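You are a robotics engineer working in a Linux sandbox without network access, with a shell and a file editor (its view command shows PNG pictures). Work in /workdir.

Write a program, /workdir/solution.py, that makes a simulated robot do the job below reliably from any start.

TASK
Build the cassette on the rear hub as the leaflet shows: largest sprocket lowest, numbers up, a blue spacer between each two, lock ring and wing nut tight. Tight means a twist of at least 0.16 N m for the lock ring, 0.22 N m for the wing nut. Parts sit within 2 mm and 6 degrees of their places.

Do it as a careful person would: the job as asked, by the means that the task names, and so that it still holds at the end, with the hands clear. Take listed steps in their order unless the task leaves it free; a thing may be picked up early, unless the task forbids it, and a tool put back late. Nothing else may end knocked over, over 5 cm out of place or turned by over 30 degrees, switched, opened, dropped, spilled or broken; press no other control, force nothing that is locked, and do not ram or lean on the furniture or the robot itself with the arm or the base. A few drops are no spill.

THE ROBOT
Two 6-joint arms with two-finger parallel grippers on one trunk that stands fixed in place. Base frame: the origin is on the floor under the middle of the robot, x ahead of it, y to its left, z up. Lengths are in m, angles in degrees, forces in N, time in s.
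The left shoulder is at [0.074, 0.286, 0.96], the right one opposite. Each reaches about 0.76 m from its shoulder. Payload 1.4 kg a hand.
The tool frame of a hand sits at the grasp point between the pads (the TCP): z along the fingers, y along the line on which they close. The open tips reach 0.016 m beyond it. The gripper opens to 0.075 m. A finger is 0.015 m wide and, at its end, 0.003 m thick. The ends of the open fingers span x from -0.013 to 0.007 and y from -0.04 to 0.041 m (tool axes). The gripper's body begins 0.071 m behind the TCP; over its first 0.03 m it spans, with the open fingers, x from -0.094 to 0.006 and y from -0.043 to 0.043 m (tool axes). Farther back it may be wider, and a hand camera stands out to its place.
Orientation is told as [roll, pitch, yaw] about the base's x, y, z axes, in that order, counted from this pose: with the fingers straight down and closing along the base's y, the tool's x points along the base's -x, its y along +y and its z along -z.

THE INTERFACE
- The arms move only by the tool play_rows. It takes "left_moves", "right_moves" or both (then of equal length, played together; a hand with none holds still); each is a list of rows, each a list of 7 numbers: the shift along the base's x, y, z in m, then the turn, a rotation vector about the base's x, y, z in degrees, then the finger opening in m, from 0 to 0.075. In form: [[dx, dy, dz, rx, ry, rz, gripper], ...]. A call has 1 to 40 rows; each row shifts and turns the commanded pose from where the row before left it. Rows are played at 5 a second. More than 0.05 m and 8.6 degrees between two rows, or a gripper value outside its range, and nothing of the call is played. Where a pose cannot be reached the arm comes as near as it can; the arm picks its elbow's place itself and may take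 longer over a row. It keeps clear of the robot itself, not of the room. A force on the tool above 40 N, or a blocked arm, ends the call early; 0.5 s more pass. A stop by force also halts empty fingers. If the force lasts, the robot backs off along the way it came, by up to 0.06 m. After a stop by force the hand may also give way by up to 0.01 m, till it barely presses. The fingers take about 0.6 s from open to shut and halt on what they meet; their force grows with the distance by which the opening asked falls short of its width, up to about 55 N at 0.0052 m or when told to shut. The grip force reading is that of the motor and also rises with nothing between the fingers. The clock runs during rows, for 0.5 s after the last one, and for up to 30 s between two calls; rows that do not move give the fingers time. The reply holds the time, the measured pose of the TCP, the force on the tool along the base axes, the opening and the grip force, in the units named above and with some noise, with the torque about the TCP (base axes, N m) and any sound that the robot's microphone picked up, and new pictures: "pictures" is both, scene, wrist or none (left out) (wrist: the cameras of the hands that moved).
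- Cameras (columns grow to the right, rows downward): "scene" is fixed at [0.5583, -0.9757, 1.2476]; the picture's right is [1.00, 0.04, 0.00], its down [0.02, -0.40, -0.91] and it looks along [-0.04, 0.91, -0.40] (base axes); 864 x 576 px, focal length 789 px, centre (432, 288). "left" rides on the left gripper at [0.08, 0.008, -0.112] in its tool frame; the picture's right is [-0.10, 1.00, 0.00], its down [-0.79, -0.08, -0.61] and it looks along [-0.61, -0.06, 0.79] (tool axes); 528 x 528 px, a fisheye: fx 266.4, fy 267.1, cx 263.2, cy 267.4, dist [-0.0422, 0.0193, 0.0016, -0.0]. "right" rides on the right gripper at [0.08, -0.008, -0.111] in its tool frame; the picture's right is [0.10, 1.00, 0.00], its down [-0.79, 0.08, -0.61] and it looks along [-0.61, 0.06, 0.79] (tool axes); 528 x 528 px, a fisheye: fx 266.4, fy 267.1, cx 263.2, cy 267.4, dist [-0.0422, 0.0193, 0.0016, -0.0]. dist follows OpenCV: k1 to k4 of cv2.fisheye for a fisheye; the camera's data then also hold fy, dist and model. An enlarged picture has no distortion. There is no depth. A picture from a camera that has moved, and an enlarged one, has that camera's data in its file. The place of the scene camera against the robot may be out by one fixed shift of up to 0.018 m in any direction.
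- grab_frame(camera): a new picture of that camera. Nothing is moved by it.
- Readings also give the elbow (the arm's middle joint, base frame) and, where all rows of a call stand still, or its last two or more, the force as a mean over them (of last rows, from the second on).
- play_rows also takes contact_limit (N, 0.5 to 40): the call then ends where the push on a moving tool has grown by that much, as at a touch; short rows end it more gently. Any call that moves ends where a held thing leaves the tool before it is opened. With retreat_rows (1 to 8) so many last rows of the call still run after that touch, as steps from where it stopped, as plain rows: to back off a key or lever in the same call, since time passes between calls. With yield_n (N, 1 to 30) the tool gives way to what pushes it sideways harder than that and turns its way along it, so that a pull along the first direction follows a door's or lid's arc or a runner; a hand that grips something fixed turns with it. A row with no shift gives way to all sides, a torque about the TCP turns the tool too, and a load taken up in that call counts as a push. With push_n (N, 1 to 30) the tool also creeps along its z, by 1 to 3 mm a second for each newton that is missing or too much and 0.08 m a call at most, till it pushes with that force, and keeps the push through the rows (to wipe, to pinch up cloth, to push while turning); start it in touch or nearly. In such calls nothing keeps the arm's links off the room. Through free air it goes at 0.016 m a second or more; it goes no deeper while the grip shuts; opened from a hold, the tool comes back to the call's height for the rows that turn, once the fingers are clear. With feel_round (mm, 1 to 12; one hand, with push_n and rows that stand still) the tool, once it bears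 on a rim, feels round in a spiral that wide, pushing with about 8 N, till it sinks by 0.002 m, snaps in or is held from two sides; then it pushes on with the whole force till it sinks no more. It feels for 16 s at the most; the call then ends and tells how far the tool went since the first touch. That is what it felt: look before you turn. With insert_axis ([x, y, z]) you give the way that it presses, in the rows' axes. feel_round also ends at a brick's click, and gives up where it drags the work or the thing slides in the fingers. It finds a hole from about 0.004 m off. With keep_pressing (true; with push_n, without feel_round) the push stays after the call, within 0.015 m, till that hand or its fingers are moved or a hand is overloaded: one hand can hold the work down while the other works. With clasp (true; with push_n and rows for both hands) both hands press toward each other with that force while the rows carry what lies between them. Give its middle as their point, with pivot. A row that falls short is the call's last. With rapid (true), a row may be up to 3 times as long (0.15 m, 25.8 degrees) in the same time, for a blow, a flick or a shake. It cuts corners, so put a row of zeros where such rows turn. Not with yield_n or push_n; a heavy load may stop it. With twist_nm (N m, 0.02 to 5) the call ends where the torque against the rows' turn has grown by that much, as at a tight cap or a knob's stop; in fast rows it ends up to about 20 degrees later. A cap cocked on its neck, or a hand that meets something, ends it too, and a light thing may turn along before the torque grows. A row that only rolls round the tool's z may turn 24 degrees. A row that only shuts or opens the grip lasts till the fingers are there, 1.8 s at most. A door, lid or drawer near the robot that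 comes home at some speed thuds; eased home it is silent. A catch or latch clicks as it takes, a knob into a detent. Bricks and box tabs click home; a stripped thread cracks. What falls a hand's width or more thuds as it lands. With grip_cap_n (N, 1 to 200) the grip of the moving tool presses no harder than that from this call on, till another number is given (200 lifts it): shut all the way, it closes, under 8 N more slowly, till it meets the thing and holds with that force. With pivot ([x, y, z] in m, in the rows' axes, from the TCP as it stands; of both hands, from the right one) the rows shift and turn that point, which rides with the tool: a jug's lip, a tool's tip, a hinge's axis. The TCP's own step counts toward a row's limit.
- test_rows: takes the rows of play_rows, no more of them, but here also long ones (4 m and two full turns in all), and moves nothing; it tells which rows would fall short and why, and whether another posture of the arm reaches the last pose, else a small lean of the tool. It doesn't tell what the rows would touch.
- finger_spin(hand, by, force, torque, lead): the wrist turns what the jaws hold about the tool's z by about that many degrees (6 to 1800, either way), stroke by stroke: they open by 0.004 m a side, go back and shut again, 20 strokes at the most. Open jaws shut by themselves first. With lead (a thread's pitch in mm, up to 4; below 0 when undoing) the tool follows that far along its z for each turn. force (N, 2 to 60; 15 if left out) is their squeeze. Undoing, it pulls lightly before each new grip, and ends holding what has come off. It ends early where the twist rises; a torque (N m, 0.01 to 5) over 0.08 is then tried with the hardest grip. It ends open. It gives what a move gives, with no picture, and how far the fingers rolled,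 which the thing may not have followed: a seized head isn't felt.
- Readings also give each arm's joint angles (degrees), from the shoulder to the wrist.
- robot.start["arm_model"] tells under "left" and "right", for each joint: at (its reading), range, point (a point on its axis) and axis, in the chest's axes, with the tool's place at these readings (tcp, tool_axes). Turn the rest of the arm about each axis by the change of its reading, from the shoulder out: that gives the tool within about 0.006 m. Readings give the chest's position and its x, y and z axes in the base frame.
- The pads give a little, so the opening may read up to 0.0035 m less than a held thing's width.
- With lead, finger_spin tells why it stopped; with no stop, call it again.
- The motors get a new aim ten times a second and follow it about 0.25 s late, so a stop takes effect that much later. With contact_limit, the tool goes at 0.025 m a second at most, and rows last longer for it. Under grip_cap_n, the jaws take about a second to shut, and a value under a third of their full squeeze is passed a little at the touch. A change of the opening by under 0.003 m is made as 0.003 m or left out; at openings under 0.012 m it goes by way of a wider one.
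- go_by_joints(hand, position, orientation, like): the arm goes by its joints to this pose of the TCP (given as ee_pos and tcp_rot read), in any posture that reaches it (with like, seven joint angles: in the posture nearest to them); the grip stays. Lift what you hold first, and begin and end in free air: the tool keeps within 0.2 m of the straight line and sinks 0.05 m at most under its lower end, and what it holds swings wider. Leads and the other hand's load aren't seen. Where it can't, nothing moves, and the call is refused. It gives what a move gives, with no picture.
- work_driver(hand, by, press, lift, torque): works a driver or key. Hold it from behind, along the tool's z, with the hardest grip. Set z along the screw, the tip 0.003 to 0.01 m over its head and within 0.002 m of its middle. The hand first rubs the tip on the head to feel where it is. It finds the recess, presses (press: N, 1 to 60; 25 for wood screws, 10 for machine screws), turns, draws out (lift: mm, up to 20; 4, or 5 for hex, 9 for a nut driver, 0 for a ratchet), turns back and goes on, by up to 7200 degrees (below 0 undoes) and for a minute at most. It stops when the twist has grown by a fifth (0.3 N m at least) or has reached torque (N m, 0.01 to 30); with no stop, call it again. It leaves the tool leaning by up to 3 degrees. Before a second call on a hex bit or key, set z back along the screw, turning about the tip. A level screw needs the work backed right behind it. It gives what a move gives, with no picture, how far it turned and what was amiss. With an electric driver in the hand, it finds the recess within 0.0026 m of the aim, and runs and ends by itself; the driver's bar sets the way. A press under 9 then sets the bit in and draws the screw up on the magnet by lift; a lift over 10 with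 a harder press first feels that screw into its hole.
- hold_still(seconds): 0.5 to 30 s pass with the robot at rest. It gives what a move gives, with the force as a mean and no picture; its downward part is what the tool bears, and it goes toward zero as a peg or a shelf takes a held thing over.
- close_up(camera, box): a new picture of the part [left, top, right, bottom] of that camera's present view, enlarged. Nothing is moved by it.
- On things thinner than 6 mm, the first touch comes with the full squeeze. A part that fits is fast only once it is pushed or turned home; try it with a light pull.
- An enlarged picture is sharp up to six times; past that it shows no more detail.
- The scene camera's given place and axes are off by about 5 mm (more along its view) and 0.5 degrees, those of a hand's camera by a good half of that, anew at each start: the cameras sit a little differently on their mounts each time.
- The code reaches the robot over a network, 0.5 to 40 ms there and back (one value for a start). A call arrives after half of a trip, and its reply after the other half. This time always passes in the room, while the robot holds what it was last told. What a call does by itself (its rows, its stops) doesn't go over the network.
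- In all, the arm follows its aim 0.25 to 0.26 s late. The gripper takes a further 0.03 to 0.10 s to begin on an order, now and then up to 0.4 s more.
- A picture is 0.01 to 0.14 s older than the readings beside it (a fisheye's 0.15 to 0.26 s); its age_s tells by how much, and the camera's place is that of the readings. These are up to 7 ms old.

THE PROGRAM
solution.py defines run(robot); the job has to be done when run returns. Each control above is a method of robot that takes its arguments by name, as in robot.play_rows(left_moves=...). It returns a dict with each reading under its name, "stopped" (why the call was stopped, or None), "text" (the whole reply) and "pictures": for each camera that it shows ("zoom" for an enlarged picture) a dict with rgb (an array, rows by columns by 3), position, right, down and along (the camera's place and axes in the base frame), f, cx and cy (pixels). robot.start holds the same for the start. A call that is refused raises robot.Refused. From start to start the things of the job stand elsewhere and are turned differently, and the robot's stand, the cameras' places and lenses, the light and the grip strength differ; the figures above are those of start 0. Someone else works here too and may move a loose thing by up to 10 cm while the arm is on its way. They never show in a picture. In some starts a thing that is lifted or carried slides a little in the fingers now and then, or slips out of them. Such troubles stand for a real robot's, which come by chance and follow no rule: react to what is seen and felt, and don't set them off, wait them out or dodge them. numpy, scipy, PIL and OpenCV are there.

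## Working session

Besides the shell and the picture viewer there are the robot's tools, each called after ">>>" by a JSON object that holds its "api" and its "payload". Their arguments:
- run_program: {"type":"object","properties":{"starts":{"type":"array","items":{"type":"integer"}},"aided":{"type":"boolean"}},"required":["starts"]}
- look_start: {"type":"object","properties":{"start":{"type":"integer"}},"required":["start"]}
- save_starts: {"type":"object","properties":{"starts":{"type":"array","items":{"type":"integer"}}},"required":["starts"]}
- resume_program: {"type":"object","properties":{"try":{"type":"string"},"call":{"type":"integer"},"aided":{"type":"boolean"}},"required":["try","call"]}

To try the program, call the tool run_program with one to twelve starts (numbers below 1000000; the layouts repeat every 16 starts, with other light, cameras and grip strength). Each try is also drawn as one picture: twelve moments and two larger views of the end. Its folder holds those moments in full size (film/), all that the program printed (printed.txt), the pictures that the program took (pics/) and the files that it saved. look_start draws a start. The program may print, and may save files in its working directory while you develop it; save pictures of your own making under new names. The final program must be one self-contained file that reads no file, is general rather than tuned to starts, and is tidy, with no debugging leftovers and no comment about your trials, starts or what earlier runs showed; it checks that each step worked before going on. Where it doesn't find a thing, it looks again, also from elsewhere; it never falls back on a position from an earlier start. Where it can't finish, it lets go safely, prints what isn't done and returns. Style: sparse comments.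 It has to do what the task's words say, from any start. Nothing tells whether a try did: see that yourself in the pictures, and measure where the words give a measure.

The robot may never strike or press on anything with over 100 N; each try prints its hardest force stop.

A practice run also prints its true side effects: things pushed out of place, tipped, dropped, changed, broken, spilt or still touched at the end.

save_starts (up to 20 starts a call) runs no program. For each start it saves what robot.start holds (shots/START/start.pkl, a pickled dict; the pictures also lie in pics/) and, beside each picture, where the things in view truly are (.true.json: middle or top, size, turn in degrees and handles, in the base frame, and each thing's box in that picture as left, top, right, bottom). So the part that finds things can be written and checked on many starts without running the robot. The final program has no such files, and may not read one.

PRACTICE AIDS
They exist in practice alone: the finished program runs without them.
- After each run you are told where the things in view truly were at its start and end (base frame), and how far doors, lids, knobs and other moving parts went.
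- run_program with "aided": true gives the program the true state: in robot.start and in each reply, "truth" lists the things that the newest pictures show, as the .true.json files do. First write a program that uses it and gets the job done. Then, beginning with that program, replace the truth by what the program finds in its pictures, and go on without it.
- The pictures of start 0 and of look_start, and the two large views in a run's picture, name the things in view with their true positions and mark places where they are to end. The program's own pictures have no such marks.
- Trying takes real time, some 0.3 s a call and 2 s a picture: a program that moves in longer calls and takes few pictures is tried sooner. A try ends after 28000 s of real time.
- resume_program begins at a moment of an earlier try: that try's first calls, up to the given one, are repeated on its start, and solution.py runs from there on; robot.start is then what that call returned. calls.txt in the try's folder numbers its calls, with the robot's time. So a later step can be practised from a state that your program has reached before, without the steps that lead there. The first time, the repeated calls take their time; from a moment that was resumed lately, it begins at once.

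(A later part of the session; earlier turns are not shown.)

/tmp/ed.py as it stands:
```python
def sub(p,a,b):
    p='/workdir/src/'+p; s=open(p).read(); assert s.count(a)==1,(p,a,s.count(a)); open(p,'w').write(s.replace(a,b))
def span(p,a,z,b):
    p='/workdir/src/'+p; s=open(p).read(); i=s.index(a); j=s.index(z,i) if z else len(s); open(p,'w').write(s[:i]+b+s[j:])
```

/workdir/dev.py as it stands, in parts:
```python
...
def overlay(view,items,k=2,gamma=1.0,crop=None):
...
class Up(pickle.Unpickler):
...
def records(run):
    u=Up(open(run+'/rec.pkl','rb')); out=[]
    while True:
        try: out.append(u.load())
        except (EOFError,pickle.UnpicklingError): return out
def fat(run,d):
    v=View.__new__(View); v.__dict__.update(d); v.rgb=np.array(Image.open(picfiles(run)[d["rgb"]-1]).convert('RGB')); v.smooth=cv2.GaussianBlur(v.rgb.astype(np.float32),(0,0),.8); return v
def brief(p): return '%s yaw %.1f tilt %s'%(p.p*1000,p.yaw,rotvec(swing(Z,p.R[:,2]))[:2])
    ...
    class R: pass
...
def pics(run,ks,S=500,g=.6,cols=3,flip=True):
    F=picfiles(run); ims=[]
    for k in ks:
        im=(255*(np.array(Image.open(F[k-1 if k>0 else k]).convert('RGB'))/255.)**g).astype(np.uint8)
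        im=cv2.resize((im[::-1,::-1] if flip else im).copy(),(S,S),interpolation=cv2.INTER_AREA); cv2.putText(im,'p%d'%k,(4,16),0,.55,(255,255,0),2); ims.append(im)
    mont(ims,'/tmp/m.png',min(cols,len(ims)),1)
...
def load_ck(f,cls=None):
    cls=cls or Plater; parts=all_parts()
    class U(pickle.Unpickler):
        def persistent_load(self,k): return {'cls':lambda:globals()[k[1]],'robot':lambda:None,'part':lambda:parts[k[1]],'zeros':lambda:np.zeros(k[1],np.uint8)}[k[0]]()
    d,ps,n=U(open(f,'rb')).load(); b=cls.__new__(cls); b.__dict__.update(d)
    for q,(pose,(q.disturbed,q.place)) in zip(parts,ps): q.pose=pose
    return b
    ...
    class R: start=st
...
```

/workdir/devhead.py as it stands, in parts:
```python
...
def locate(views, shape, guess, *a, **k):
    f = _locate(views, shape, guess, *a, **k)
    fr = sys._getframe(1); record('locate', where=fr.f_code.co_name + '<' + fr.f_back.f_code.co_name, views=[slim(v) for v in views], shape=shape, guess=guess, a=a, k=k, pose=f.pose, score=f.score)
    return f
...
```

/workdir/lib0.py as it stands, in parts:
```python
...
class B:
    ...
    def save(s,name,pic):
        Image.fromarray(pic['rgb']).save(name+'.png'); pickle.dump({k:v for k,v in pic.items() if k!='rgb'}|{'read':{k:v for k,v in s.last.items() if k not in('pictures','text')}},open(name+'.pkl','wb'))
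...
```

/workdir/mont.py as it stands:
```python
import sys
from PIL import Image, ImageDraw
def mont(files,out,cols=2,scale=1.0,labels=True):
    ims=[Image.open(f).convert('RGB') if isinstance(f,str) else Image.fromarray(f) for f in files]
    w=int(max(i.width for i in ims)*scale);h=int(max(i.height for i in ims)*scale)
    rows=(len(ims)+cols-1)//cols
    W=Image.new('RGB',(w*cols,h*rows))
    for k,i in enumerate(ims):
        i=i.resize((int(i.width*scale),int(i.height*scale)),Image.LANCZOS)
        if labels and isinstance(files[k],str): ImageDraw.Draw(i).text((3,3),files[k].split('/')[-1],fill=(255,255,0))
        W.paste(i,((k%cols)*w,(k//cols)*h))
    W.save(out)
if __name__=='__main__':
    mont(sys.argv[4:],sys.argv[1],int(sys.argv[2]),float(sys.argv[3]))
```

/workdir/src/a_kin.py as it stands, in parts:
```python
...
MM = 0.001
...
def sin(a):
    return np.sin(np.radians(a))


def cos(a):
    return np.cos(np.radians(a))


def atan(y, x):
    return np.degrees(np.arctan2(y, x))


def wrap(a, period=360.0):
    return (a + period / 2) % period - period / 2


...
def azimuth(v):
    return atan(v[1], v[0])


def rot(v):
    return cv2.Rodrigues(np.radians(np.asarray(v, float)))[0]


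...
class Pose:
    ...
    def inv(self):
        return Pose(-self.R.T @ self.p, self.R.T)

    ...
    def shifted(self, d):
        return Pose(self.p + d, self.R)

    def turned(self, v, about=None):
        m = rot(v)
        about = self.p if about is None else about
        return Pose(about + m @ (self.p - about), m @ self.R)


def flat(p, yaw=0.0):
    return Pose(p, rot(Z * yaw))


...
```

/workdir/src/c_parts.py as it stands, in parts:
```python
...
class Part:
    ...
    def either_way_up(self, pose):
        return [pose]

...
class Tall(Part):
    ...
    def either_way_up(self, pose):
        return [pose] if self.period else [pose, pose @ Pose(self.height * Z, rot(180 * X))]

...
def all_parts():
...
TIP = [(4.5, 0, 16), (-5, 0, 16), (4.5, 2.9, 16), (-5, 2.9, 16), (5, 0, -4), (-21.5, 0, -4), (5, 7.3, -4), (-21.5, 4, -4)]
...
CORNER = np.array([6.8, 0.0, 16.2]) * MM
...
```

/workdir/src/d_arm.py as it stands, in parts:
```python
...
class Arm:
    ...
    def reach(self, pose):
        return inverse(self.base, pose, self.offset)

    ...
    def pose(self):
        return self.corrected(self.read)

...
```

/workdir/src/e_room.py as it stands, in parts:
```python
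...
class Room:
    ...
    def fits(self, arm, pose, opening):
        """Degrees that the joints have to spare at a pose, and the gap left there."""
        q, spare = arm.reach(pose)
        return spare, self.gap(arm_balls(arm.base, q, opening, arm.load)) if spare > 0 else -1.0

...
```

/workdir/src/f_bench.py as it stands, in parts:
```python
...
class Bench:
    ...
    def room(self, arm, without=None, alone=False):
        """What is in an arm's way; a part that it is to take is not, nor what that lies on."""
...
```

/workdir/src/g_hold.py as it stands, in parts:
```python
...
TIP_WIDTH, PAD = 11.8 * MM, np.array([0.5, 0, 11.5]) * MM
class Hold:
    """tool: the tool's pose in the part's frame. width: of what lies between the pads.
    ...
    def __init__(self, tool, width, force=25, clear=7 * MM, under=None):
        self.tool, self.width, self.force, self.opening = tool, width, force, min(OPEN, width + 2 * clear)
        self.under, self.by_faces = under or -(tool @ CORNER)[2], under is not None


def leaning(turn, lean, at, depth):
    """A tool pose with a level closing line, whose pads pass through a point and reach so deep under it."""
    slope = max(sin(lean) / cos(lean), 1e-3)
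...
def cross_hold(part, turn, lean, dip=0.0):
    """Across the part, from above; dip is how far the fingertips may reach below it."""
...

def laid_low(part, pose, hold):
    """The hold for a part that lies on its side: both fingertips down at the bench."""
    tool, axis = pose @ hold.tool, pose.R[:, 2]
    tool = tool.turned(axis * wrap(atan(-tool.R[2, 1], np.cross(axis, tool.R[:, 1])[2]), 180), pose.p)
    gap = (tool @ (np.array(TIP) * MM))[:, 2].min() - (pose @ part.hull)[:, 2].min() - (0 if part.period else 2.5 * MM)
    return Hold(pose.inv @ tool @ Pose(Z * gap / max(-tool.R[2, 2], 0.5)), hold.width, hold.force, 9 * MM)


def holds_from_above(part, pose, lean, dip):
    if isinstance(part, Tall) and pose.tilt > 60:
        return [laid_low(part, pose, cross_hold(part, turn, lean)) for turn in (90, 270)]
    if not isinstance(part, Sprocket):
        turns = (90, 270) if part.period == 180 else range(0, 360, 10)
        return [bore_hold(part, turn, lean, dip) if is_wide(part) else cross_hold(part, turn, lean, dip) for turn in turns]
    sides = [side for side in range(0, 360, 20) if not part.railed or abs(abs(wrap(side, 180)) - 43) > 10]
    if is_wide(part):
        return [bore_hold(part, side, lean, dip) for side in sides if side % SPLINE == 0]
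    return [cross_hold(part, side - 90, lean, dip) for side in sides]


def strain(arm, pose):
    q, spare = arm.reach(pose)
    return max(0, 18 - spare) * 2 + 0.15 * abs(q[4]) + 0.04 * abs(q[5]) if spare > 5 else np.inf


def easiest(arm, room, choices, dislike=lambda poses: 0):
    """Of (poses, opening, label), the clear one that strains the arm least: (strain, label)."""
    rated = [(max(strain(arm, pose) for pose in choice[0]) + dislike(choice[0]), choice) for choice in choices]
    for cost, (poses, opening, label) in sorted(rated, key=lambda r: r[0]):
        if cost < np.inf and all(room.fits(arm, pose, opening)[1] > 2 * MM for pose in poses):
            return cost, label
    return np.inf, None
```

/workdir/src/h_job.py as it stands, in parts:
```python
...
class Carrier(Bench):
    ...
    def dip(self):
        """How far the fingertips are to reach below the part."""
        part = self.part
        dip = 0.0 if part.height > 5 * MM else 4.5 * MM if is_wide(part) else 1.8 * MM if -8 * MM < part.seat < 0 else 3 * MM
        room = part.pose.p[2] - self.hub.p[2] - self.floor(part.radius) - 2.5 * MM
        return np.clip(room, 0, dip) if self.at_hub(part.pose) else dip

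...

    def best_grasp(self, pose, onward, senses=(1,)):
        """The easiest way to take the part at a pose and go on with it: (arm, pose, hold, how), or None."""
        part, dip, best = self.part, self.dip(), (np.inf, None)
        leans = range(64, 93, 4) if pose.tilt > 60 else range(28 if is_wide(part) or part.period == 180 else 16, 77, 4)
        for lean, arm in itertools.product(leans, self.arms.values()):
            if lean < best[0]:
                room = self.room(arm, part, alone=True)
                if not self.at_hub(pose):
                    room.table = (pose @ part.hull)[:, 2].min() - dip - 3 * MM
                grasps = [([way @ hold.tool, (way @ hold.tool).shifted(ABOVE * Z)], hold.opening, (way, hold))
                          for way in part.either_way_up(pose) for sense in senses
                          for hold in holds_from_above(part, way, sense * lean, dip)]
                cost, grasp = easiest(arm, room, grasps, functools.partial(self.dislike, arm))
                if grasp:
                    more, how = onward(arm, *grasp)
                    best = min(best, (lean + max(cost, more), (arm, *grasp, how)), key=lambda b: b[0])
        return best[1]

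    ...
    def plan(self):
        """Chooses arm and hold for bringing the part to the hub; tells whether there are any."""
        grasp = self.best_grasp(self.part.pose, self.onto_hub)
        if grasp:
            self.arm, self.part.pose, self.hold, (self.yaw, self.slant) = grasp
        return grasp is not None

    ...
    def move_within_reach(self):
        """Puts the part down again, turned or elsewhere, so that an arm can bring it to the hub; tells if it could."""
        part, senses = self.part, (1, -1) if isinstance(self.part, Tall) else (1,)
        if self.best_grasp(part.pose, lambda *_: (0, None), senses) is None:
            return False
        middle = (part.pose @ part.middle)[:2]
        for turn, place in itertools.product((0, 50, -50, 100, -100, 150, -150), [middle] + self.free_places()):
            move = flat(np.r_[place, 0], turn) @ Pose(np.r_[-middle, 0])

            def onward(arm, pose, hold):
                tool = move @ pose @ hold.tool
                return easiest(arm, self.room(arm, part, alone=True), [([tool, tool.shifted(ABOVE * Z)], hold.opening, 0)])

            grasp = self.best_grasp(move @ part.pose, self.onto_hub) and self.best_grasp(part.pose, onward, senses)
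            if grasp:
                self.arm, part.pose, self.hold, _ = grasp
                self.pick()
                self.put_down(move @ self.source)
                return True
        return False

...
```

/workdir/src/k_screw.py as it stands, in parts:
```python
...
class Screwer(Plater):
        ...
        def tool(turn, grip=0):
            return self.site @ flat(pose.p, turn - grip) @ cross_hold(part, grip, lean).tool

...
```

```bash
cd /workdir && sq() { sed 's/yaw//;s/tilt//;s/  */ /g' | cut -c1-125; }; echo "## 429 spacer"; awk '/CK .* p4$/{f=1} /CK .* p5$/{f=0} f' runs/047_start429/log.txt | grep -v 'site\|  eye\|  held\|   at' | head -30 | sq;  echo "## 417 14T"; awk '/CK .* p13$/{f=1} /CK .* p14$/{f=0} f' runs/047_start417/log.txt | grep -v 'site\|settle\|  held' | head -30 | sq; echo "## 417 sleeve"; awk '/CK .* p17$/{f=1} /CK .* p18$/{f=0} f' runs/047_start417/log.txt | grep -v 'site\|settle\|   at' | head -22 | sq
```

```text
## 429 spacer
[p128 444.4s] CK 413 p4
[p128 444.4s] ===== spacer left lean 28 110 slant 0
[p130 452.2s] close 0.79 [-0.67 0.1 0.5 ] 0.0 [0.19 0.23]
[p130 455.1s] settle 0 [-10.98 7.3 -13.76 1.39 2.83 -0.25]
[p130 457.1s] settle 1 [-10.38 7.1 -10.46 1.49 2.56 -0.01]
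[p131 459.4s] close 0.80 [ 1.13 0.65 -0.02] -0.0 [-0.03 0.16]
[p131 461.4s] settle 0 [-4.35 3.32 -9.65 1.06 1.14 -0.12]
[p131 463.3s] settle 1 [-3.35 3.22 -9.45 0.86 1.08 0.14]
[p132 465.6s] close 0.80 [-0.47 -0.48 -0.05] 0.0 [-0.01 -0.05]
[p132 467.6s] settle 0 [-6.12 2.36 -8.81 0.98 1.49 -0.2 ]
[p132 469.5s] settle 1 [-4.92 3.56 -8.61 0.93 1.56 -0.24]
[p133 471.9s] close 0.80 [ 0.16 0.3 -0.04] -0.0 [0.01 0.05]
[p133 476.2s] sank False [ 9.41 -6.26 16.11 -2.08 -2.42 0.62]
[p133 476.2s] TROUBLE something keeps the fingers from the spacer
[p133 480.1s] ===== spacer left lean 28 70 slant 0
[p135 487.3s] close 0.75 [0.55 0.33 0.23] -0.0 [0.11 0.09]
[p135 490.0s] settle 0 [-1.77 0.5 -0.7 -0.12 0.23 -0.18]
[p135 491.9s] settle 1 [-0.07 -1.5 1.8 -0.45 -0.01 -0. ]
[p135 493.8s] settle 2 [ 0.93 -1.4 4.1 -0.25 0.05 -0.32]
[p136 495.5s] close 0.76 [-0.21 -0.1 0.35] -0.0 [-0.07 0.09]
[p136 499.1s] sank False [ 1.03 -1.81 6.04 -0.28 -0.33 0.06]
[p136 502.0s] w 0.0 of 42.0
[p136 502.0s] TROUBLE the fingers missed the spacer
[p136 504.8s] ===== spacer left lean 28 150 slant 0
[p138 514.4s] close 0.74 [0.26 0.46 0.18] -0.0 [ 0.18 -0. ]
[p138 517.1s] settle 0 [-1.29 -0.96 -0.57 -0.03 0.26 0.21]
[p138 519.0s] settle 1 [-0.89 -0.86 -0.17 -0.13 0.17 0.16]
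[p139 519.8s] close 0.74 [-1.97 -1.68 -0.03] -0.0 [ 0.14 -0.03]
[p139 521.7s] settle 0 [-0.61 -1.3 1.13 0.14 -0.31 -0.13]
[p139 523.6s] settle 1 [-0.41 -0.2 0.43 -0.17 0.13 -0.25]
## 417 14T
[p254 1312.9s] CK 1065 p13
[p254 1312.9s] ===== 14-tooth sprocket right lean 48 0.0 slant 0
[p256 1322.9s] close 0.79 [-0.64 -0.46 -0.34] 0.1 [0. 0.04]
[p257 1328.3s] close 0.79 [1.91 0.69 0.15] -0.3 [ 0.05 -0.04]
[p258 1333.1s] close 0.80 [ 0.7 0.23 -0.42] -0.1 [-0.02 -0.03]
[p258 1336.1s] sank True [-0.31 0.56 -0.18 -0.09 0.03 0.23]
[p258 1337.8s] w 59.1 of 60.6
[p260 1348.8s] at [ 7.68 -2.8 49.11] -0.1 [ 0.73 -0.36] [-1.4 -2.9 -0.7]
[p261 1352.6s] at [ 2.08 3.32 19.77] -0.3 [0.81 0.1 ] [0. 0.2 0.4]
[p262 1366.4s] at [-4.37 1.2 0.43] 0.6 [-1.85 -0.58] [-0.8 0.7 2.7]
[p262 1366.4s] MISS 0
[p263 1376.5s] at [ 0.22 -0.47 -6.42] 0.4 [0.37 0.43] [-0.8 0. 0.6]
[p264 1398.5s] eye 0.72 0.51 [ 0.08 0.03 -7.7 ] -0.6 [-0.24 -0.22] hub [-0.11 -0.23 0. ] [ 3.9 -1.4 1.9]
[p264 1398.5s] SEAT 14-tooth sprocket [ 0.02 -0.02 -0. ] -0.6 [-0.24 -0.22]
## 417 sleeve
[p305 1828.9s] CK 1369 p17
[p305 1828.9s] ===== sleeve right lean 64 210 slant 0
[p307 1836.2s] close 0.41 [-6.87 1.52 -2.82] -0.0 [-0.68 0.17]
[p307 1836.2s] TROUBLE the sleeve has moved
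[p307 1838.8s] ===== sleeve right lean 76 210 slant 0
[p309 1845.2s] close 0.46 [ 0.5 -9.3 2. ] 0.0 [-5.19 -2.9 ]
[p309 1845.2s] TROUBLE the sleeve has moved
[p309 1847.8s] ===== sleeve right lean 88 210 slant 0
[p311 1852.6s] close 0.92 [-0.99 0.74 -0.86] -0.0 [4.45 0.78]
[p312 1856.2s] close 0.93 [ 0.04 -0.25 -0.4 ] -0.0 [0.11 0.17]
[p312 1861.5s] sank True [ 0.75 -0.31 0.77 0.1 0.18 -0.06]
[p312 1864.5s] w 15.4 of 16.8
[p313 1867.7s] held 0.73 [-1.22 -0.87 0.62] -0.0 [ 0.04 -0.25] w 15.4 corner [ 0.2 -5.8 11.31]
[p314 1877.2s] held 0.80 [ 0.24 -2.77 1.41] 0.0 [-0.12 0.34] w 15.4 corner [-0.1 -3.05 9.9 ]
[p315 1880.1s] held 0.87 [-0.12 1.36 -0.75] 0.0 [-0.32 -0.4 ] w 15.4 corner [ 0.09 -4.47 10.62]
[p316 1888.0s] held 0.90 [ 0.04 0.29 -0.1 ] 0.0 [-0.3 -0.12] w 15.4 corner [ 0.07 -4.81 10.7 ]
[p317 1900.7s] eye 0.87 0.33 [-0.5 -1.04 -8.27] -151.4 [-0.64 0.41] hub [-0.36 -0.66 -0. ] [ 1. -0.7 -1.2]
[p317 1900.7s] SEAT sleeve [ 0.3 -0.35 -0.68] -151.4 [-0.64 0.41]
```

```bash
cd /workdir && cat > /tmp/f.py <<'E'
from dev import *
b=load_ck('runs/047_start429/ck_413_p4.pkl',Builder)
p=b.parts[4]; print(brief(p.pose), brief(b.hub))
b.part=p; b.tried=[]; print(b.plan()); t=p.pose@b.hold.tool; print(t.p, azimuth(t.R[:,2]), b.arm.reach(t), b.room(b.arm,p,True).fits(b.arm,t,b.hold.opening))
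print(t@np.array([[.088,0,-.122],[-.094,0,-.08]]))
for r,c in (('416','ck_1381_p19'),('421','ck_1306_p19'),('423','ck_1299_p19')):
    b=load_ck(f'runs/047_start{r}/{c}.pkl',Builder); q=b.parts[19].pose; print(r,q.p,'axis az %.0f tilt %.0f'%(azimuth(q.R[:,2]),q.tilt),'x',q.R[:,0])
b=load_ck(glob.glob('runs/047_start424/ck_*p0.pkl')[0],Builder); q=b.parts[19].pose; print(424,q.p,'axis az %.0f tilt %.0f'%(azimuth(q.R[:,2]),q.tilt),'x',q.R[:,0])
pics('runs/047_start429',[129,131,134,136],S=330,cols=4,flip=False)
a=np.array(Image.open('/tmp/m.png').convert('RGB'))
run='runs/047_start417'; R=[r for r in records(run) if r['tag']=='locate' and r['views'][0]['rgb'] in (306,307,309,311)]
ims=[cv2.resize(overlay(fat(run,r['views'][0]),[(r['shape'],r['pose'])],k=1,gamma=.7),(330,330),interpolation=cv2.INTER_AREA) for r in R[:4]]
print([(r['views'][0]['rgb'],round(r['score'],2),r['pose'].p*1000) for r in R])
bb=np.hstack(ims); Image.fromarray(np.vstack([a[:,:bb.shape[1]],bb[:,:a.shape[1]]])).save('/tmp/m.png')
E
timeout 250 python3 - < /tmp/f.py
```

```text
[399.82 -74.93 765.39] yaw -0.0 tilt [ 0.36 -0.88] [490.22  46.72 888.49] yaw -91.0 tilt [-0.15 -0.09]
True
[ 0.4  -0.07  0.78] -48.327304593307765 (array([-47.96,  46.18,  88.74,  16.79,  -0.18,   2.24]), np.float64(27.487791170727085)) (np.float64(27.487791170727085), np.float64(0.01871355731651181))
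[[ 0.31  0.03  0.85]
 [ 0.42 -0.11  0.89]]
416 [ 0.39 -0.42  0.76] axis az 109 tilt 91 x [-0.94 -0.33  0.  ]
421 [ 0.31 -0.24  0.75] axis az 105 tilt 91 x [-0.97 -0.25 -0.01]
423 [ 0.25 -0.21  0.76] axis az -84 tilt 88 x [0.99 0.11 0.11]
424 [ 0.3  -0.24  0.75] axis az 137 tilt 90 x [-0.68 -0.73  0.  ]
[(306, 0.6, array([ 326.21, -232.96,  744.87])), (307, 0.41, array([ 323.28, -239.82,  746.25])), (309, 0.46, array([ 329.65, -250.06,  736.16])), (311, 0.92, array([ 323.49, -250.98,  745.45]))]
```

View /tmp/m.png

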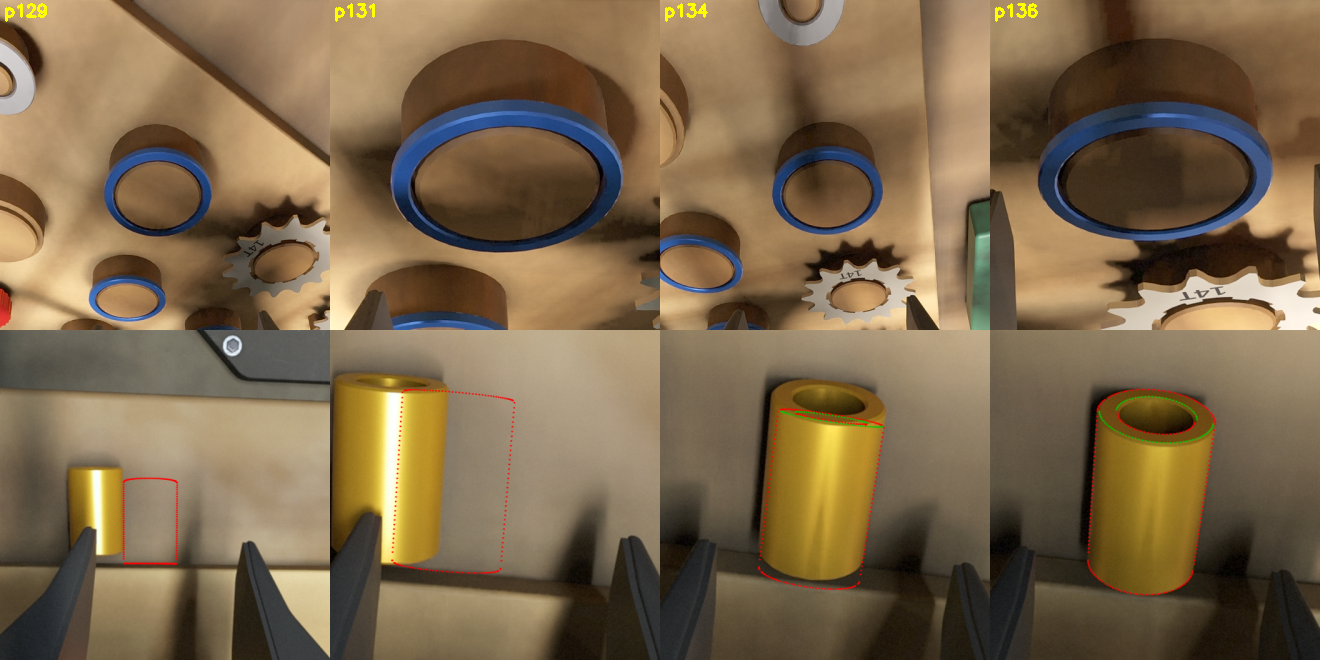

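```bash
cd /workdir && cat > /tmp/f.py <<'E'
from dev import *
b=load_ck('runs/047_start429/ck_413_p4.pkl',Builder)
p=b.parts[4]
b.part=p; b.tried=[]; b.plan(); t=p.pose@b.hold.tool
print(b.arms['right'].pose.p)
for h in (0,.01,.02,.03,.045): print(h,b.room(b.arm,p).fits(b.arm,t.shifted(h*Z),b.hold.opening))
E
timeout 250 python3 - < /tmp/f.py; cat src/j_wide.py; grep -n "def attitude" -A6 src/a_kin.py; grep -n "def bent" -A16 src/a_kin.py; grep -n "^LOW\|^HIGH\|LOW, HIGH" src/a_kin.py;  grep -n "def locate" -A22 src/b_vision.py
```

```text
[ 0.47 -0.06  0.87]
0 (np.float64(27.487791170727085), np.float64(-0.011656191959173934))
0.01 (np.float64(27.23235168114517), np.float64(-0.010189260268986405))
0.02 (np.float64(26.931513234190497), np.float64(-0.006914700921307929))
0.03 (np.float64(26.58483360618756), np.float64(0.001967701848101539))
0.045 (np.float64(25.97763014673567), np.float64(0.008531130608146642))


# ---------------------------------------------------------------- plates wider than the jaws

class Plater(Fitter):
    """A finger in its bore keeps a plate off the freehub, so it is hung there and taken again by its faces."""

    def hanging(self, turn, tilt=None):
        """The plate as it hangs on the axle or leans on the stack, low side toward a turn in the hub's frame."""
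        tilt = tilt or np.degrees(np.arcsin(np.clip(-self.floor(0.03) / (self.part.radius + 9 * MM), 0, sin(47.5))))
        return flat(6 * MM * heading(turn) - 0.13 * MM * tilt * Z, self.yaw).turned(tilt * heading(turn + 90))

    def plan_side(self):
        """The way, in the hub's frame, that the hand which takes the hanging part is to point."""
        arm, part = self.arms["right"], self.part
        ahead = azimuth(self.hub.p - arm.base) - self.hub.yaw
        if not is_wide(part):
            return (ahead + azimuth(self.hub.p - self.arms["left"].base) - self.hub.yaw) / 2
        choices = [([self.hub @ pose @ face_hold(part, turn - self.yaw).tool
                     for pose in (self.hanging(turn), flat(0 * Z, self.yaw))], 0.03, turn)
                   for turn in ahead + np.arange(-20, 51, 5)]
        turn = easiest(arm, Room(self.table, [], []), choices)[1]
        if turn is None:
            raise Failed("the right hand cannot lie level at the hub")
        return turn

    def hang(self):
        arm, side = self.arm, self.plan_side()
        goal = self.at(self.hold.under + (3 + 12 * sin(self.slant)) * MM).shifted(5.5 * MM * heading(side))
        arm.glide(self.tool_for(goal.shifted(8 * MM * Z)))
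        self.sight()
        arm.settle(self.tool_for(goal), 1.2 * MM)
        self.let_go()
        self.slant = 0.0
        return self.hanging(side)

    def follow_plate(self):
        """The pose, in the hub's frame, of the plate that the right hand holds by its faces."""
        self.arm.rest()
        guess = self.site.inv @ self.arm.pose @ self.held
        found = self.observe([guess], 6 * MM) or self.observe(
            [guess.turned(tilt * axis) for axis in RING for tilt in (0, 3, 6, 9)], 0.012, turned=True)
        if found is None:
            raise Failed(f"the {self.part.name} is not in the fingers")
        self.held, turn = self.arm.pose.inv @ self.site @ found, (guess.inv @ found).yaw
        if abs(turn) > 5:
            self.hold.tool = flat(0 * Z, -turn) @ self.hold.tool
            self.choose_yaw(found)
        return found

    def is_engaged(self, pose):
        return pose.p[2] < -2.3 * MM and pose.tilt < 14 and norm(self.on_axis(pose).p[:2]) < 1.5 * MM

    def choose_yaw(self, pose):
        """Chooses the turn in which the plate is to go on."""
        easy = None if self.is_engaged(pose) else self.onto_hub(self.arm, pose, self.hold)[1]
        self.yaw = easy[0] if easy else pose.yaw - wrap(pose.yaw, SPLINE) * bool(self.part.period)

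    def take_by_faces(self, pose):
        arm = self.arm = self.arms["right"]
        part, room = self.part, Room(self.table, [], [])
        holds = [face_hold(part, turn) for turn in range(0, 360, 5)]
        for share in (0.6, -0.3):
            hold = easiest(arm, room, [([self.site @ pose @ h.tool], 0.03, h) for h in holds
                                       if (pose @ h.tool).R[2, 2] < 0.08 - share * sin(pose.tilt)])[1]
            if hold:
                break
        else:
            raise Failed(f"the {part.name} hangs out of reach")
        self.hold, self.slant = hold, 0.0
        self.choose_yaw(pose)

        def back(distance):
            return self.site @ pose @ hold.tool @ Pose(-distance * Z)

        arm.grip(0.024)
        self.loose = [self.hub @ pose @ part.hull]
        self.go(arm, back(0.075))
        self.loose = []
        for radius, distance in ((0.015 if "right" in self.sites else 0.03, 0.035), (6 * MM, 0)):
            self.see_site(arm.close_up(self.site @ HEAD, radius + 0.01), radius, self.site @ pose)
            arm.settle(back(distance), 2.5 * MM, 3 * MM)
        arm.grip(0, hold.force)
        log('  w %.1f' % (arm.width * 1000))
        self.held = arm.pose.inv @ self.site @ pose
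        arm.load = self.held @ part.hull

    def outward(self):
        """From the plate toward the hand that holds it by its faces."""
        return -unit((self.at(0) @ self.hold.tool).R[:, 2] * [1, 1, 0])

    def level(self):
        """Levels the plate, turns it to the splines and lifts it off the freehub's top; tells if it went on instead."""
        arm, found = self.arm, self.follow_plate()
        for left in range(int(max(found.tilt / 14, abs((self.at(0).inv @ found).yaw) / 25)) + 1, -1, -1):
            if self.is_engaged(found):
                self.choose_yaw(found)
                arm.glide(self.tool_for(self.at(found.p[2])), 0.3)
                return True
            sent, clear = self.site.inv @ arm.target @ self.held, self.at(0.012).shifted(3 * MM * self.outward())
            if left:
                arm.follow([self.tool_for(between(sent, clear, t / left)) for t in (0.5, 1)], 0.6)
                found = self.follow_plate()
        arm.settle(self.tool_for(clear), 4 * MM, 3 * MM, patience=4)
        if self.follow_plate().p[2] < 2 * MM:
            raise Failed(f"the {self.part.name} is caught on the freehub")
        return False

    def draw_out(self):
        arm = self.arm
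        arm.release(self.hold.opening)
        arm.glide(arm.target @ Pose(-0.065 * Z), 0.3)

    def lay_on(self, pose):
        self.take_by_faces(pose)
        begun = self.level()
        self.slide_on(self.follow_plate, self.outward(), begun)
        self.follow_plate()
        self.draw_out()
119:def attitude(bearing, lean, roll=0.0):
120-    """Tool axes: fingers leaning forward from straight down, toward a bearing."""
121-    return rot(Z * bearing) @ rot(-Y * lean) @ DOWN @ rot(Z * roll)
122-
123-
124-# ---------------------------------------------------------------- the arm's joints
125-
161:def bent(base, pose, force, at):
162-    """Where to send the TCP so that, held at this pose, it exerts this force at a point."""
163-    q, at = inverse(base, pose)[0], pose.inv @ at
164-    levers = np.array([forward(base, q + d)[0] @ at - forward(base, q - d)[0] @ at for d in np.eye(6)]) / np.radians(2)
165-    return forward(base, q + np.degrees(levers @ force / STIFFNESS))[0]
128:LOW = np.array([-140.0, -88, 14, -88, -80, -118])
129:HIGH = np.array([140.0, 118, 175, 88, 80, 118])
319:def locate(views, shape, guesses, radius, slack=(1, 1, 1), others=(), tries=3, rise=None):
320-    """The best fit within a radius of any of the guesses, turned from it by about the slack, raised by about the rise."""
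321-    ray = guesses[0].p - views[0].pose.p
322-    pace = max(np.clip(1.2 * MM * norm(ray) / shape.radius, 3 * MM, 10 * MM), len(guesses) * radius / 60)
323-    depths = np.arange(-int(radius / pace), int(radius / pace) + 1) * pace
324-    starts = search(views[0], shape, [g.shifted(unit(ray) * d) for d in depths for g in guesses], radius, others)
325-    starts = [start for _, start in starts]
326-
327-    def fit_from(start, **options):
328-        guess = min(guesses, key=lambda g: norm(g.R - start.R))
329-        return Fit(views, shape, guess, [radius, radius, rise or radius, *slack], others, start=start, **options)
330-
331-    fits = [fit_from(start) for start in starts[:tries]]
332-    for start in guesses[:1] + starts[:2 + len(guesses) // 20]:
333-        if not any(fit.score > 0.7 for fit in fits):
334-            fits.append(fit_from(start, spans=(20, 14, 10, 7, 5, 3, 2, 2)))
335-    return max(fits, key=lambda fit: fit.score)
```

```bash
cd /workdir && cat > /tmp/f.py <<'E'
from dev import *
for s,lo,hi in (('416',308,312),('421',293,308),('423',299,316),('424',55,62)):
    run='runs/047_start'+s
    for r in records(run):
        if r['tag']=='locate' and lo<=r['views'][0]['rgb']<=hi and len(r['shape'].bodies)==3:
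            p=r['pose']; v=r['views'][0]['pose']; o=r['a'][2] if len(r['a'])>2 else r['k'].get('others'); tool=o[0][1]
            print(s,r['views'][0]['rgb'],r['where'][:12],'%.2f'%r['score'],p.p*1000,'az %.0f tilt %.0f roll %.1f'%(azimuth(p.R[:,2]),p.tilt,np.degrees(np.arcsin(p.R[2,0]))),'tips in tool',((tool.inv@p)@(np.array([[24.6,0,19.6],[-24.6,0,19.6]])*MM)*1000)[:,[0,2]].round(1).tolist())
E
timeout 250 python3 - < /tmp/f.py
```

```text
416 308 find<find_ag 0.73 [ 391.44 -411.09  757.17] az 111 tilt 93 roll 18.5 tips in tool [[-24.5, 37.5], [-32.6, 51.7]]
416 309 look_closely 0.70 [ 391.   -410.26  756.56] az 112 tilt 93 roll 16.7 tips in tool [[-5.5, 10.1], [-12.0, 23.1]]
416 310 look_closely 0.80 [ 390.28 -411.53  753.17] az 110 tilt 90 roll 15.6 tips in tool [[1.2, 8.1], [-3.8, 20.5]]
416 311 look_closely 0.72 [ 389.59 -412.47  754.3 ] az 110 tilt 91 roll 15.9 tips in tool [[1.0, 6.4], [-4.8, 18.4]]
416 312 see_held<pic 0.75 [ 382.8  -408.05  789.76] az 111 tilt 89 roll 17.2 tips in tool [[-3.1, 2.6], [-10.3, 14.1]]
421 293 find<find_ag 0.76 [ 309.47 -242.71  747.8 ] az 104 tilt 89 roll 15.4 tips in tool [[-21.1, 51.7], [-26.4, 63.8]]
421 294 look_closely 0.65 [ 309.87 -242.95  748.72] az 103 tilt 89 roll 13.9 tips in tool [[-7.5, 22.8], [-12.3, 33.8]]
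421 295 look_closely 0.62 [ 310.43 -243.54  752.05] az 104 tilt 90 roll 15.7 tips in tool [[-0.6, 9.2], [-7.0, 20.9]]
421 296 find<find_ag 0.86 [ 310.46 -244.36  752.77] az 105 tilt 89 roll 17.0 tips in tool [[5.0, 39.3], [5.9, 54.2]]
421 297 look_closely 0.76 [ 310.25 -243.14  755.17] az 105 tilt 89 roll 17.4 tips in tool [[4.0, 5.4], [5.0, 20.4]]
421 298 look_closely 0.79 [ 310.76 -243.46  754.73] az 104 tilt 89 roll 18.6 tips in tool [[0.1, 2.6], [-0.0, 18.3]]
421 299 see_held<pic 0.78 [ 310.75 -244.78  796.01] az 107 tilt 90 roll 17.3 tips in tool [[-2.2, 0.5], [0.2, 14.9]]
421 300 find<find_ag 0.73 [ 291.08 -115.76  754.41] az 104 tilt 89 roll 16.7 tips in tool [[-17.9, 44.6], [-24.0, 57.7]]
421 301 look_closely 0.73 [ 291.64 -115.42  755.91] az 104 tilt 90 roll 17.4 tips in tool [[-3.9, 14.6], [-10.3, 28.3]]
421 302 look_closely 0.76 [ 292.41 -115.9   756.11] az 104 tilt 90 roll 16.9 tips in tool [[1.4, 4.9], [-4.7, 17.9]]
421 303 see_held<pic 0.71 [ 292.42 -116.97  790.98] az 105 tilt 90 roll 16.3 tips in tool [[-0.3, 6.8], [-6.9, 18.9]]
421 304 see_held<sig 0.80 [444.19 149.75 932.92] az 64 tilt 1 roll 0.1 tips in tool [[-0.5, 7.6], [-6.3, 18.8]]
421 305 see_held<sig 0.77 [446.72 151.56 932.2 ] az -105 tilt 1 roll 0.0 tips in tool [[-1.0, 8.3], [-6.4, 19.1]]
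421 306 see_held<sig 0.84 [448.71 152.48 919.51] az -145 tilt 1 roll -0.6 tips in tool [[-0.3, 7.3], [-6.4, 19.2]]
421 307 see_held<sig 0.87 [446.82 156.16 919.48] az -130 tilt 1 roll -0.5 tips in tool [[0.1, 6.4], [-6.5, 19.0]]
421 308 see_held<sig 0.74 [445.7  153.3  919.34] az 69 tilt 2 roll 0.1 tips in tool [[0.3, 6.1], [-6.5, 19.4]]
423 299 find<find_ag 0.75 [ 251.89 -208.23  752.36] az -81 tilt 88 roll -3.7 tips in tool [[-22.1, 62.8], [-22.8, 59.0]]
423 300 look_closely 0.58 [ 251.26 -208.84  751.12] az -79 tilt 89 roll -3.3 tips in tool [[-8.9, 28.3], [-9.1, 25.2]]
423 301 look_closely 0.58 [ 251.73 -208.88  750.69] az -79 tilt 89 roll -3.6 tips in tool [[-6.3, 13.9], [-4.5, 11.0]]
423 302 look_closely 0.61 [ 252.33 -209.84  751.76] az -81 tilt 88 roll -1.9 tips in tool [[-5.6, 11.0], [-3.8, 9.7]]
423 303 look_closely 0.55 [ 252.38 -210.84  751.71] az -80 tilt 87 roll -1.9 tips in tool [[-4.1, 11.4], [-3.7, 9.5]]
423 304 find<find_ag 0.70 [ 251.75 -208.35  753.4 ] az -82 tilt 90 roll -16.4 tips in tool [[-5.9, 56.9], [-2.0, 43.5]]
423 305 look_closely 0.70 [ 252.56 -208.91  754.8 ] az -82 tilt 90 roll -16.8 tips in tool [[-2.8, 26.4], [0.5, 12.8]]
423 306 look_closely 0.71 [ 252.18 -208.59  755.  ] az -81 tilt 90 roll -15.7 tips in tool [[-3.3, 19.3], [-0.4, 6.4]]
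423 311 find<scan 0.74 [ 219.13 -211.    743.53] az 60 tilt 92 roll -15.5 tips in tool [[119.5, 267.4], [74.2, 260.3]]
423 312 find<find_ag 0.75 [ 219.19 -212.29  744.53] az 61 tilt 91 roll -11.6 tips in tool [[-22.4, 52.2], [-18.7, 43.1]]
423 313 look_closely 0.58 [ 218.98 -211.93  746.33] az 61 tilt 91 roll -16.1 tips in tool [[-10.9, 26.2], [-4.8, 14.0]]
423 314 look_closely 0.71 [ 219.39 -212.04  744.4 ] az 60 tilt 91 roll -13.6 tips in tool [[-13.1, 25.3], [-7.4, 15.6]]
423 315 look_closely 0.70 [ 219.42 -212.21  744.35] az 60 tilt 91 roll -13.5 tips in tool [[-13.2, 25.1], [-7.8, 15.4]]
423 316 look_closely 0.62 [ 219.14 -212.29  745.9 ] az 60 tilt 91 roll -16.1 tips in tool [[-13.0, 24.6], [-6.6, 12.9]]
424 58 find<find_ag 0.77 [ 297.24 -234.43  756.69] az 137 tilt 90 roll 0.7 tips in tool [[-10.1, 48.0], [-10.1, 48.5]]
424 59 look_closely 0.73 [ 296.46 -234.68  756.77] az 137 tilt 90 roll -0.0 tips in tool [[-2.4, 22.0], [-2.2, 22.2]]
424 60 look_closely 0.72 [ 296.09 -234.34  756.84] az 136 tilt 90 roll -0.3 tips in tool [[-1.1, 12.3], [-0.7, 12.1]]
424 61 see_held<pic 0.57 [ 294.81 -235.74  799.27] az 135 tilt 89 roll 1.0 tips in tool [[-2.0, 8.3], [-0.5, 8.9]]
424 61 see_held<pic 0.58 [ 294.81 -235.74  799.28] az 135 tilt 89 roll 1.0 tips in tool [[-2.0, 8.3], [-0.5, 8.9]]
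```

```bash
cd /workdir && mkdir -p old && cp -r src old/src_047 && cat ed.py && cat > /tmp/e.py <<'E'
exec(open('/workdir/ed.py').read())
span('g_hold','def laid_low(','    if not isinstance(part, Sprocket):\n        turns','''def laid_low(part, pose, hold):
    """The hold for a sleeve that lies on its side: both fingertips down at the bench."""
    tool, axis = pose @ hold.tool, pose.R[:, 2]
    tool = tool.turned(axis * wrap(atan(-tool.R[2, 1], np.cross(axis, tool.R[:, 1])[2]), 180), pose.p)
    gap = (tool @ (np.array(TIP) * MM))[:, 2].min() - (pose @ part.hull)[:, 2].min() - 2.5 * MM
    return Hold(pose.inv @ tool @ Pose(Z * gap / max(-tool.R[2, 2], 0.5)), hold.width, hold.force, 9 * MM)


def wing_hold(side, down, lean):
    """Across the two long edges of one wing; down is the side of the wings that faces the bench."""
    along = np.array([side * sin(33), 0, cos(33)])
    x, z = -sin(lean) * along - cos(lean) * down, sin(lean) * down - cos(lean) * along
    R, beyond = np.c_[x, np.cross(z, x), z], (6 * MM - TIP_WIDTH / 2 * cos(lean)) / sin(lean)
    return Hold(Pose(np.array([side * 14.5, 0, 10.3]) * MM - R @ (CORNER - beyond * Z), R), 12.6 * MM, 40)


def end_hold(part, side, down, lean):
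    """Across the two ends of a nut's body."""
    z = rot(Z * (lean - 90)) @ down
    R = np.c_[np.cross(side * Z, z), side * Z, z]
    return Hold(Pose(part.height / 2 * Z - R @ (14.5 * MM * Z), R), part.height + MM, 25, 8 * MM)


def is_lying(part, pose):
    return isinstance(part, Tall) and pose.tilt > 60


def holds_for_shifting(part, pose, lean, dip):
    """Also those in which the part cannot go on the hub."""
    holds = holds_from_above(part, pose, lean, dip)
    if is_lying(part, pose) and part.period:
        return holds + [end_hold(part, side, -np.sign(pose.R[2, 1]) * Y, 90 + way * (lean - 64))
                        for side in (1, -1) for way in (1, -1)]
    return holds + (holds_from_above(part, pose, -lean, dip) if isinstance(part, Tall) else [])


def holds_from_above(part, pose, lean, dip):
    if is_lying(part, pose) and part.period:
        raised = [side for side in (1, -1) if side * pose.R[2, 0] > -0.12 and lean > 70]
        return [wing_hold(side, -np.sign(pose.R[2, 1]) * Y, lean) for side in raised]
    if is_lying(part, pose):
        return [laid_low(part, pose, cross_hold(part, turn, lean)) for turn in (90, 270)]
''')
sub('g_hold','''        self.under, self.by_faces = under or -(tool @ CORNER)[2], under is not None
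''','''        self.under, self.by_faces = under or -(tool @ CORNER)[2], under is not None
        self.covers_bore = abs(tool.R[2, 1]) > 0.9 and not self.by_faces
''')
sub('h_job','def best_grasp(self, pose, onward, senses=(1,)):','def best_grasp(self, pose, onward, holds=holds_from_above):')
sub('h_job','''                          for way in part.either_way_up(pose) for sense in senses
                          for hold in holds_from_above(part, way, sense * lean, dip)]''','''                          for way in part.either_way_up(pose) for hold in holds(part, way, lean, dip)]''')
sub('h_job','''        part, senses = self.part, (1, -1) if isinstance(self.part, Tall) else (1,)
        if self.best_grasp(part.pose, lambda *_: (0, None), senses) is None:''','''        part = self.part
        if self.best_grasp(part.pose, lambda *_: (0, None), holds_for_shifting) is None:''')
sub('h_job','''            grasp = self.best_grasp(move @ part.pose, self.onto_hub) and self.best_grasp(part.pose, onward, senses)
''','''            grasp = (self.best_grasp(move @ part.pose, self.onto_hub)
                     and self.best_grasp(part.pose, onward, holds_for_shifting))
''')
E
python3 /tmp/e.py; sed -i 's/^        self.covers_bore = .*$//' src/g_hold.py; python3 - <<'E'
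s=open('/workdir/src/g_hold.py').read().replace('under is not None\n\n\n\n','under is not None\n\n\n'); open('/workdir/src/g_hold.py','w').write(s)
E
cat > /tmp/f.py <<'E'
from dev import *
for s,ks in (('423',(299,300,301,302,303,305,306)),('424',(58,59,60)),('421',(294,295))):
    run='runs/047_start'+s; part=all_parts()[19]
    for r in records(run):
        if r['tag']=='locate' and r['views'][0]['rgb'] in ks and len(r['shape'].bodies)==3:
            v=fat(run,r['views'][0]); o=r['a'][2]; p=r['pose']; out=[]
            for d in (-16,0,16):
                f=locate([v],part.shape,[p@flat(0*Z,d)],6*MM,(4,4,4),o); out.append('%.2f roll %.1f z %.1f |'%(f.score,np.degrees(np.arcsin(f.pose.R[2,0])),f.pose.p[2]*1000))
            f=locate([v],part.shape,[p@flat(0*Z,d) for d in (0,-8,8,-16,16)],6*MM,(4,4,10),o,tries=5); out.append('all %.2f roll %.1f z %.1f'%(f.score,np.degrees(np.arcsin(f.pose.R[2,0])),f.pose.p[2]*1000))
            print(s,r['views'][0]['rgb'],*out)
E
timeout 500 python3 - < /tmp/f.py
```

```text
def sub(p,a,b):
    p='/workdir/src/'+p; s=open(p).read(); assert s.count(a)==1,(p,a,s.count(a)); open(p,'w').write(s.replace(a,b))
def span(p,a,z,b):
    p='/workdir/src/'+p; s=open(p).read(); i=s.index(a); j=s.index(z,i) if z else len(s); open(p,'w').write(s[:i]+b+s[j:])
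423 299 0.76 roll -18.3 z 752.3 | 0.73 roll -4.0 z 752.0 | 0.74 roll 7.0 z 753.6 | all 0.76 roll -9.6 z 753.7
423 300 0.58 roll -18.1 z 751.1 | 0.57 roll -3.1 z 751.0 | 0.54 roll 4.0 z 749.4 | all 0.59 roll -2.6 z 750.9
423 301 0.79 roll -19.0 z 751.4 | 0.57 roll -3.5 z 750.7 | 0.55 roll 5.5 z 750.8 | all 0.79 roll -19.0 z 751.3
423 302 0.68 roll -17.5 z 750.1 | 0.61 roll 0.1 z 751.1 | 0.57 roll 13.4 z 751.8 | all 0.68 roll -16.7 z 749.9
423 303 0.63 roll -18.8 z 750.8 | 0.56 roll -4.6 z 750.3 | 0.54 roll 7.6 z 751.5 | all 0.63 roll -18.8 z 750.8
423 305 0.50 roll -30.7 z 757.5 | 0.69 roll -16.8 z 754.8 | 0.49 roll -1.0 z 752.1 | all 0.70 roll -16.8 z 754.8
423 306 0.53 roll -30.3 z 757.3 | 0.72 roll -16.9 z 754.6 | 0.52 roll -4.2 z 752.4 | all 0.73 roll -16.9 z 754.6
424 58 0.65 roll -12.3 z 756.5 | 0.76 roll 0.7 z 756.7 | 0.63 roll 14.1 z 757.7 | all 0.77 roll 0.8 z 756.7
424 59 0.58 roll -12.0 z 756.3 | 0.74 roll -0.1 z 756.8 | 0.59 roll 16.9 z 757.3 | all 0.74 roll -0.1 z 756.7
424 60 0.62 roll -11.9 z 757.1 | 0.72 roll -0.4 z 756.8 | 0.55 roll 9.4 z 757.2 | all 0.72 roll -0.4 z 756.8
421 294 0.61 roll 5.8 z 747.8 | 0.62 roll 14.0 z 748.9 | 0.74 roll 23.1 z 753.5 | all 0.64 roll 14.1 z 748.9
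421 295 0.60 roll 8.3 z 754.2 | 0.67 roll 17.5 z 753.4 | 0.73 roll 22.8 z 753.9 | all 0.66 roll 17.5 z 753.5Traceback (most recent call last):
  File "/tmp/e.py", line 2, in <module>
    span('g_hold','def laid_low(','    if not isinstance(part, Sprocket):\n        turns','''def laid_low(part, pose, hold):
    ~~~~^^^^^^^^^^^^^^^^^^^^^^^^^^^^^^^^^^^^^^^^^^^^^^^^^^^^^^^^^^^^^^^^^^^^^^^^^^^^^^^^^^^^^^^^^^^^^^^^^^^^^^^^^^^^^^^^^^^^
        """The hold for a sleeve that lies on its side: both fingertips down at the bench."""
        ^^^^^^^^^^^^^^^^^^^^^^^^^^^^^^^^^^^^^^^^^^^^^^^^^^^^^^^^^^^^^^^^^^^^^^^^^^^^^^^^^^^^^
    ...<39 lines>...
            return [laid_low(part, pose, cross_hold(part, turn, lean)) for turn in (90, 270)]
            ^^^^^^^^^^^^^^^^^^^^^^^^^^^^^^^^^^^^^^^^^^^^^^^^^^^^^^^^^^^^^^^^^^^^^^^^^^^^^^^^^
    ''')
    ^^^^
  File "<string>", line 4, in span
FileNotFoundError: [Errno 2] No such file or directory: '/workdir/src/g_hold'
```

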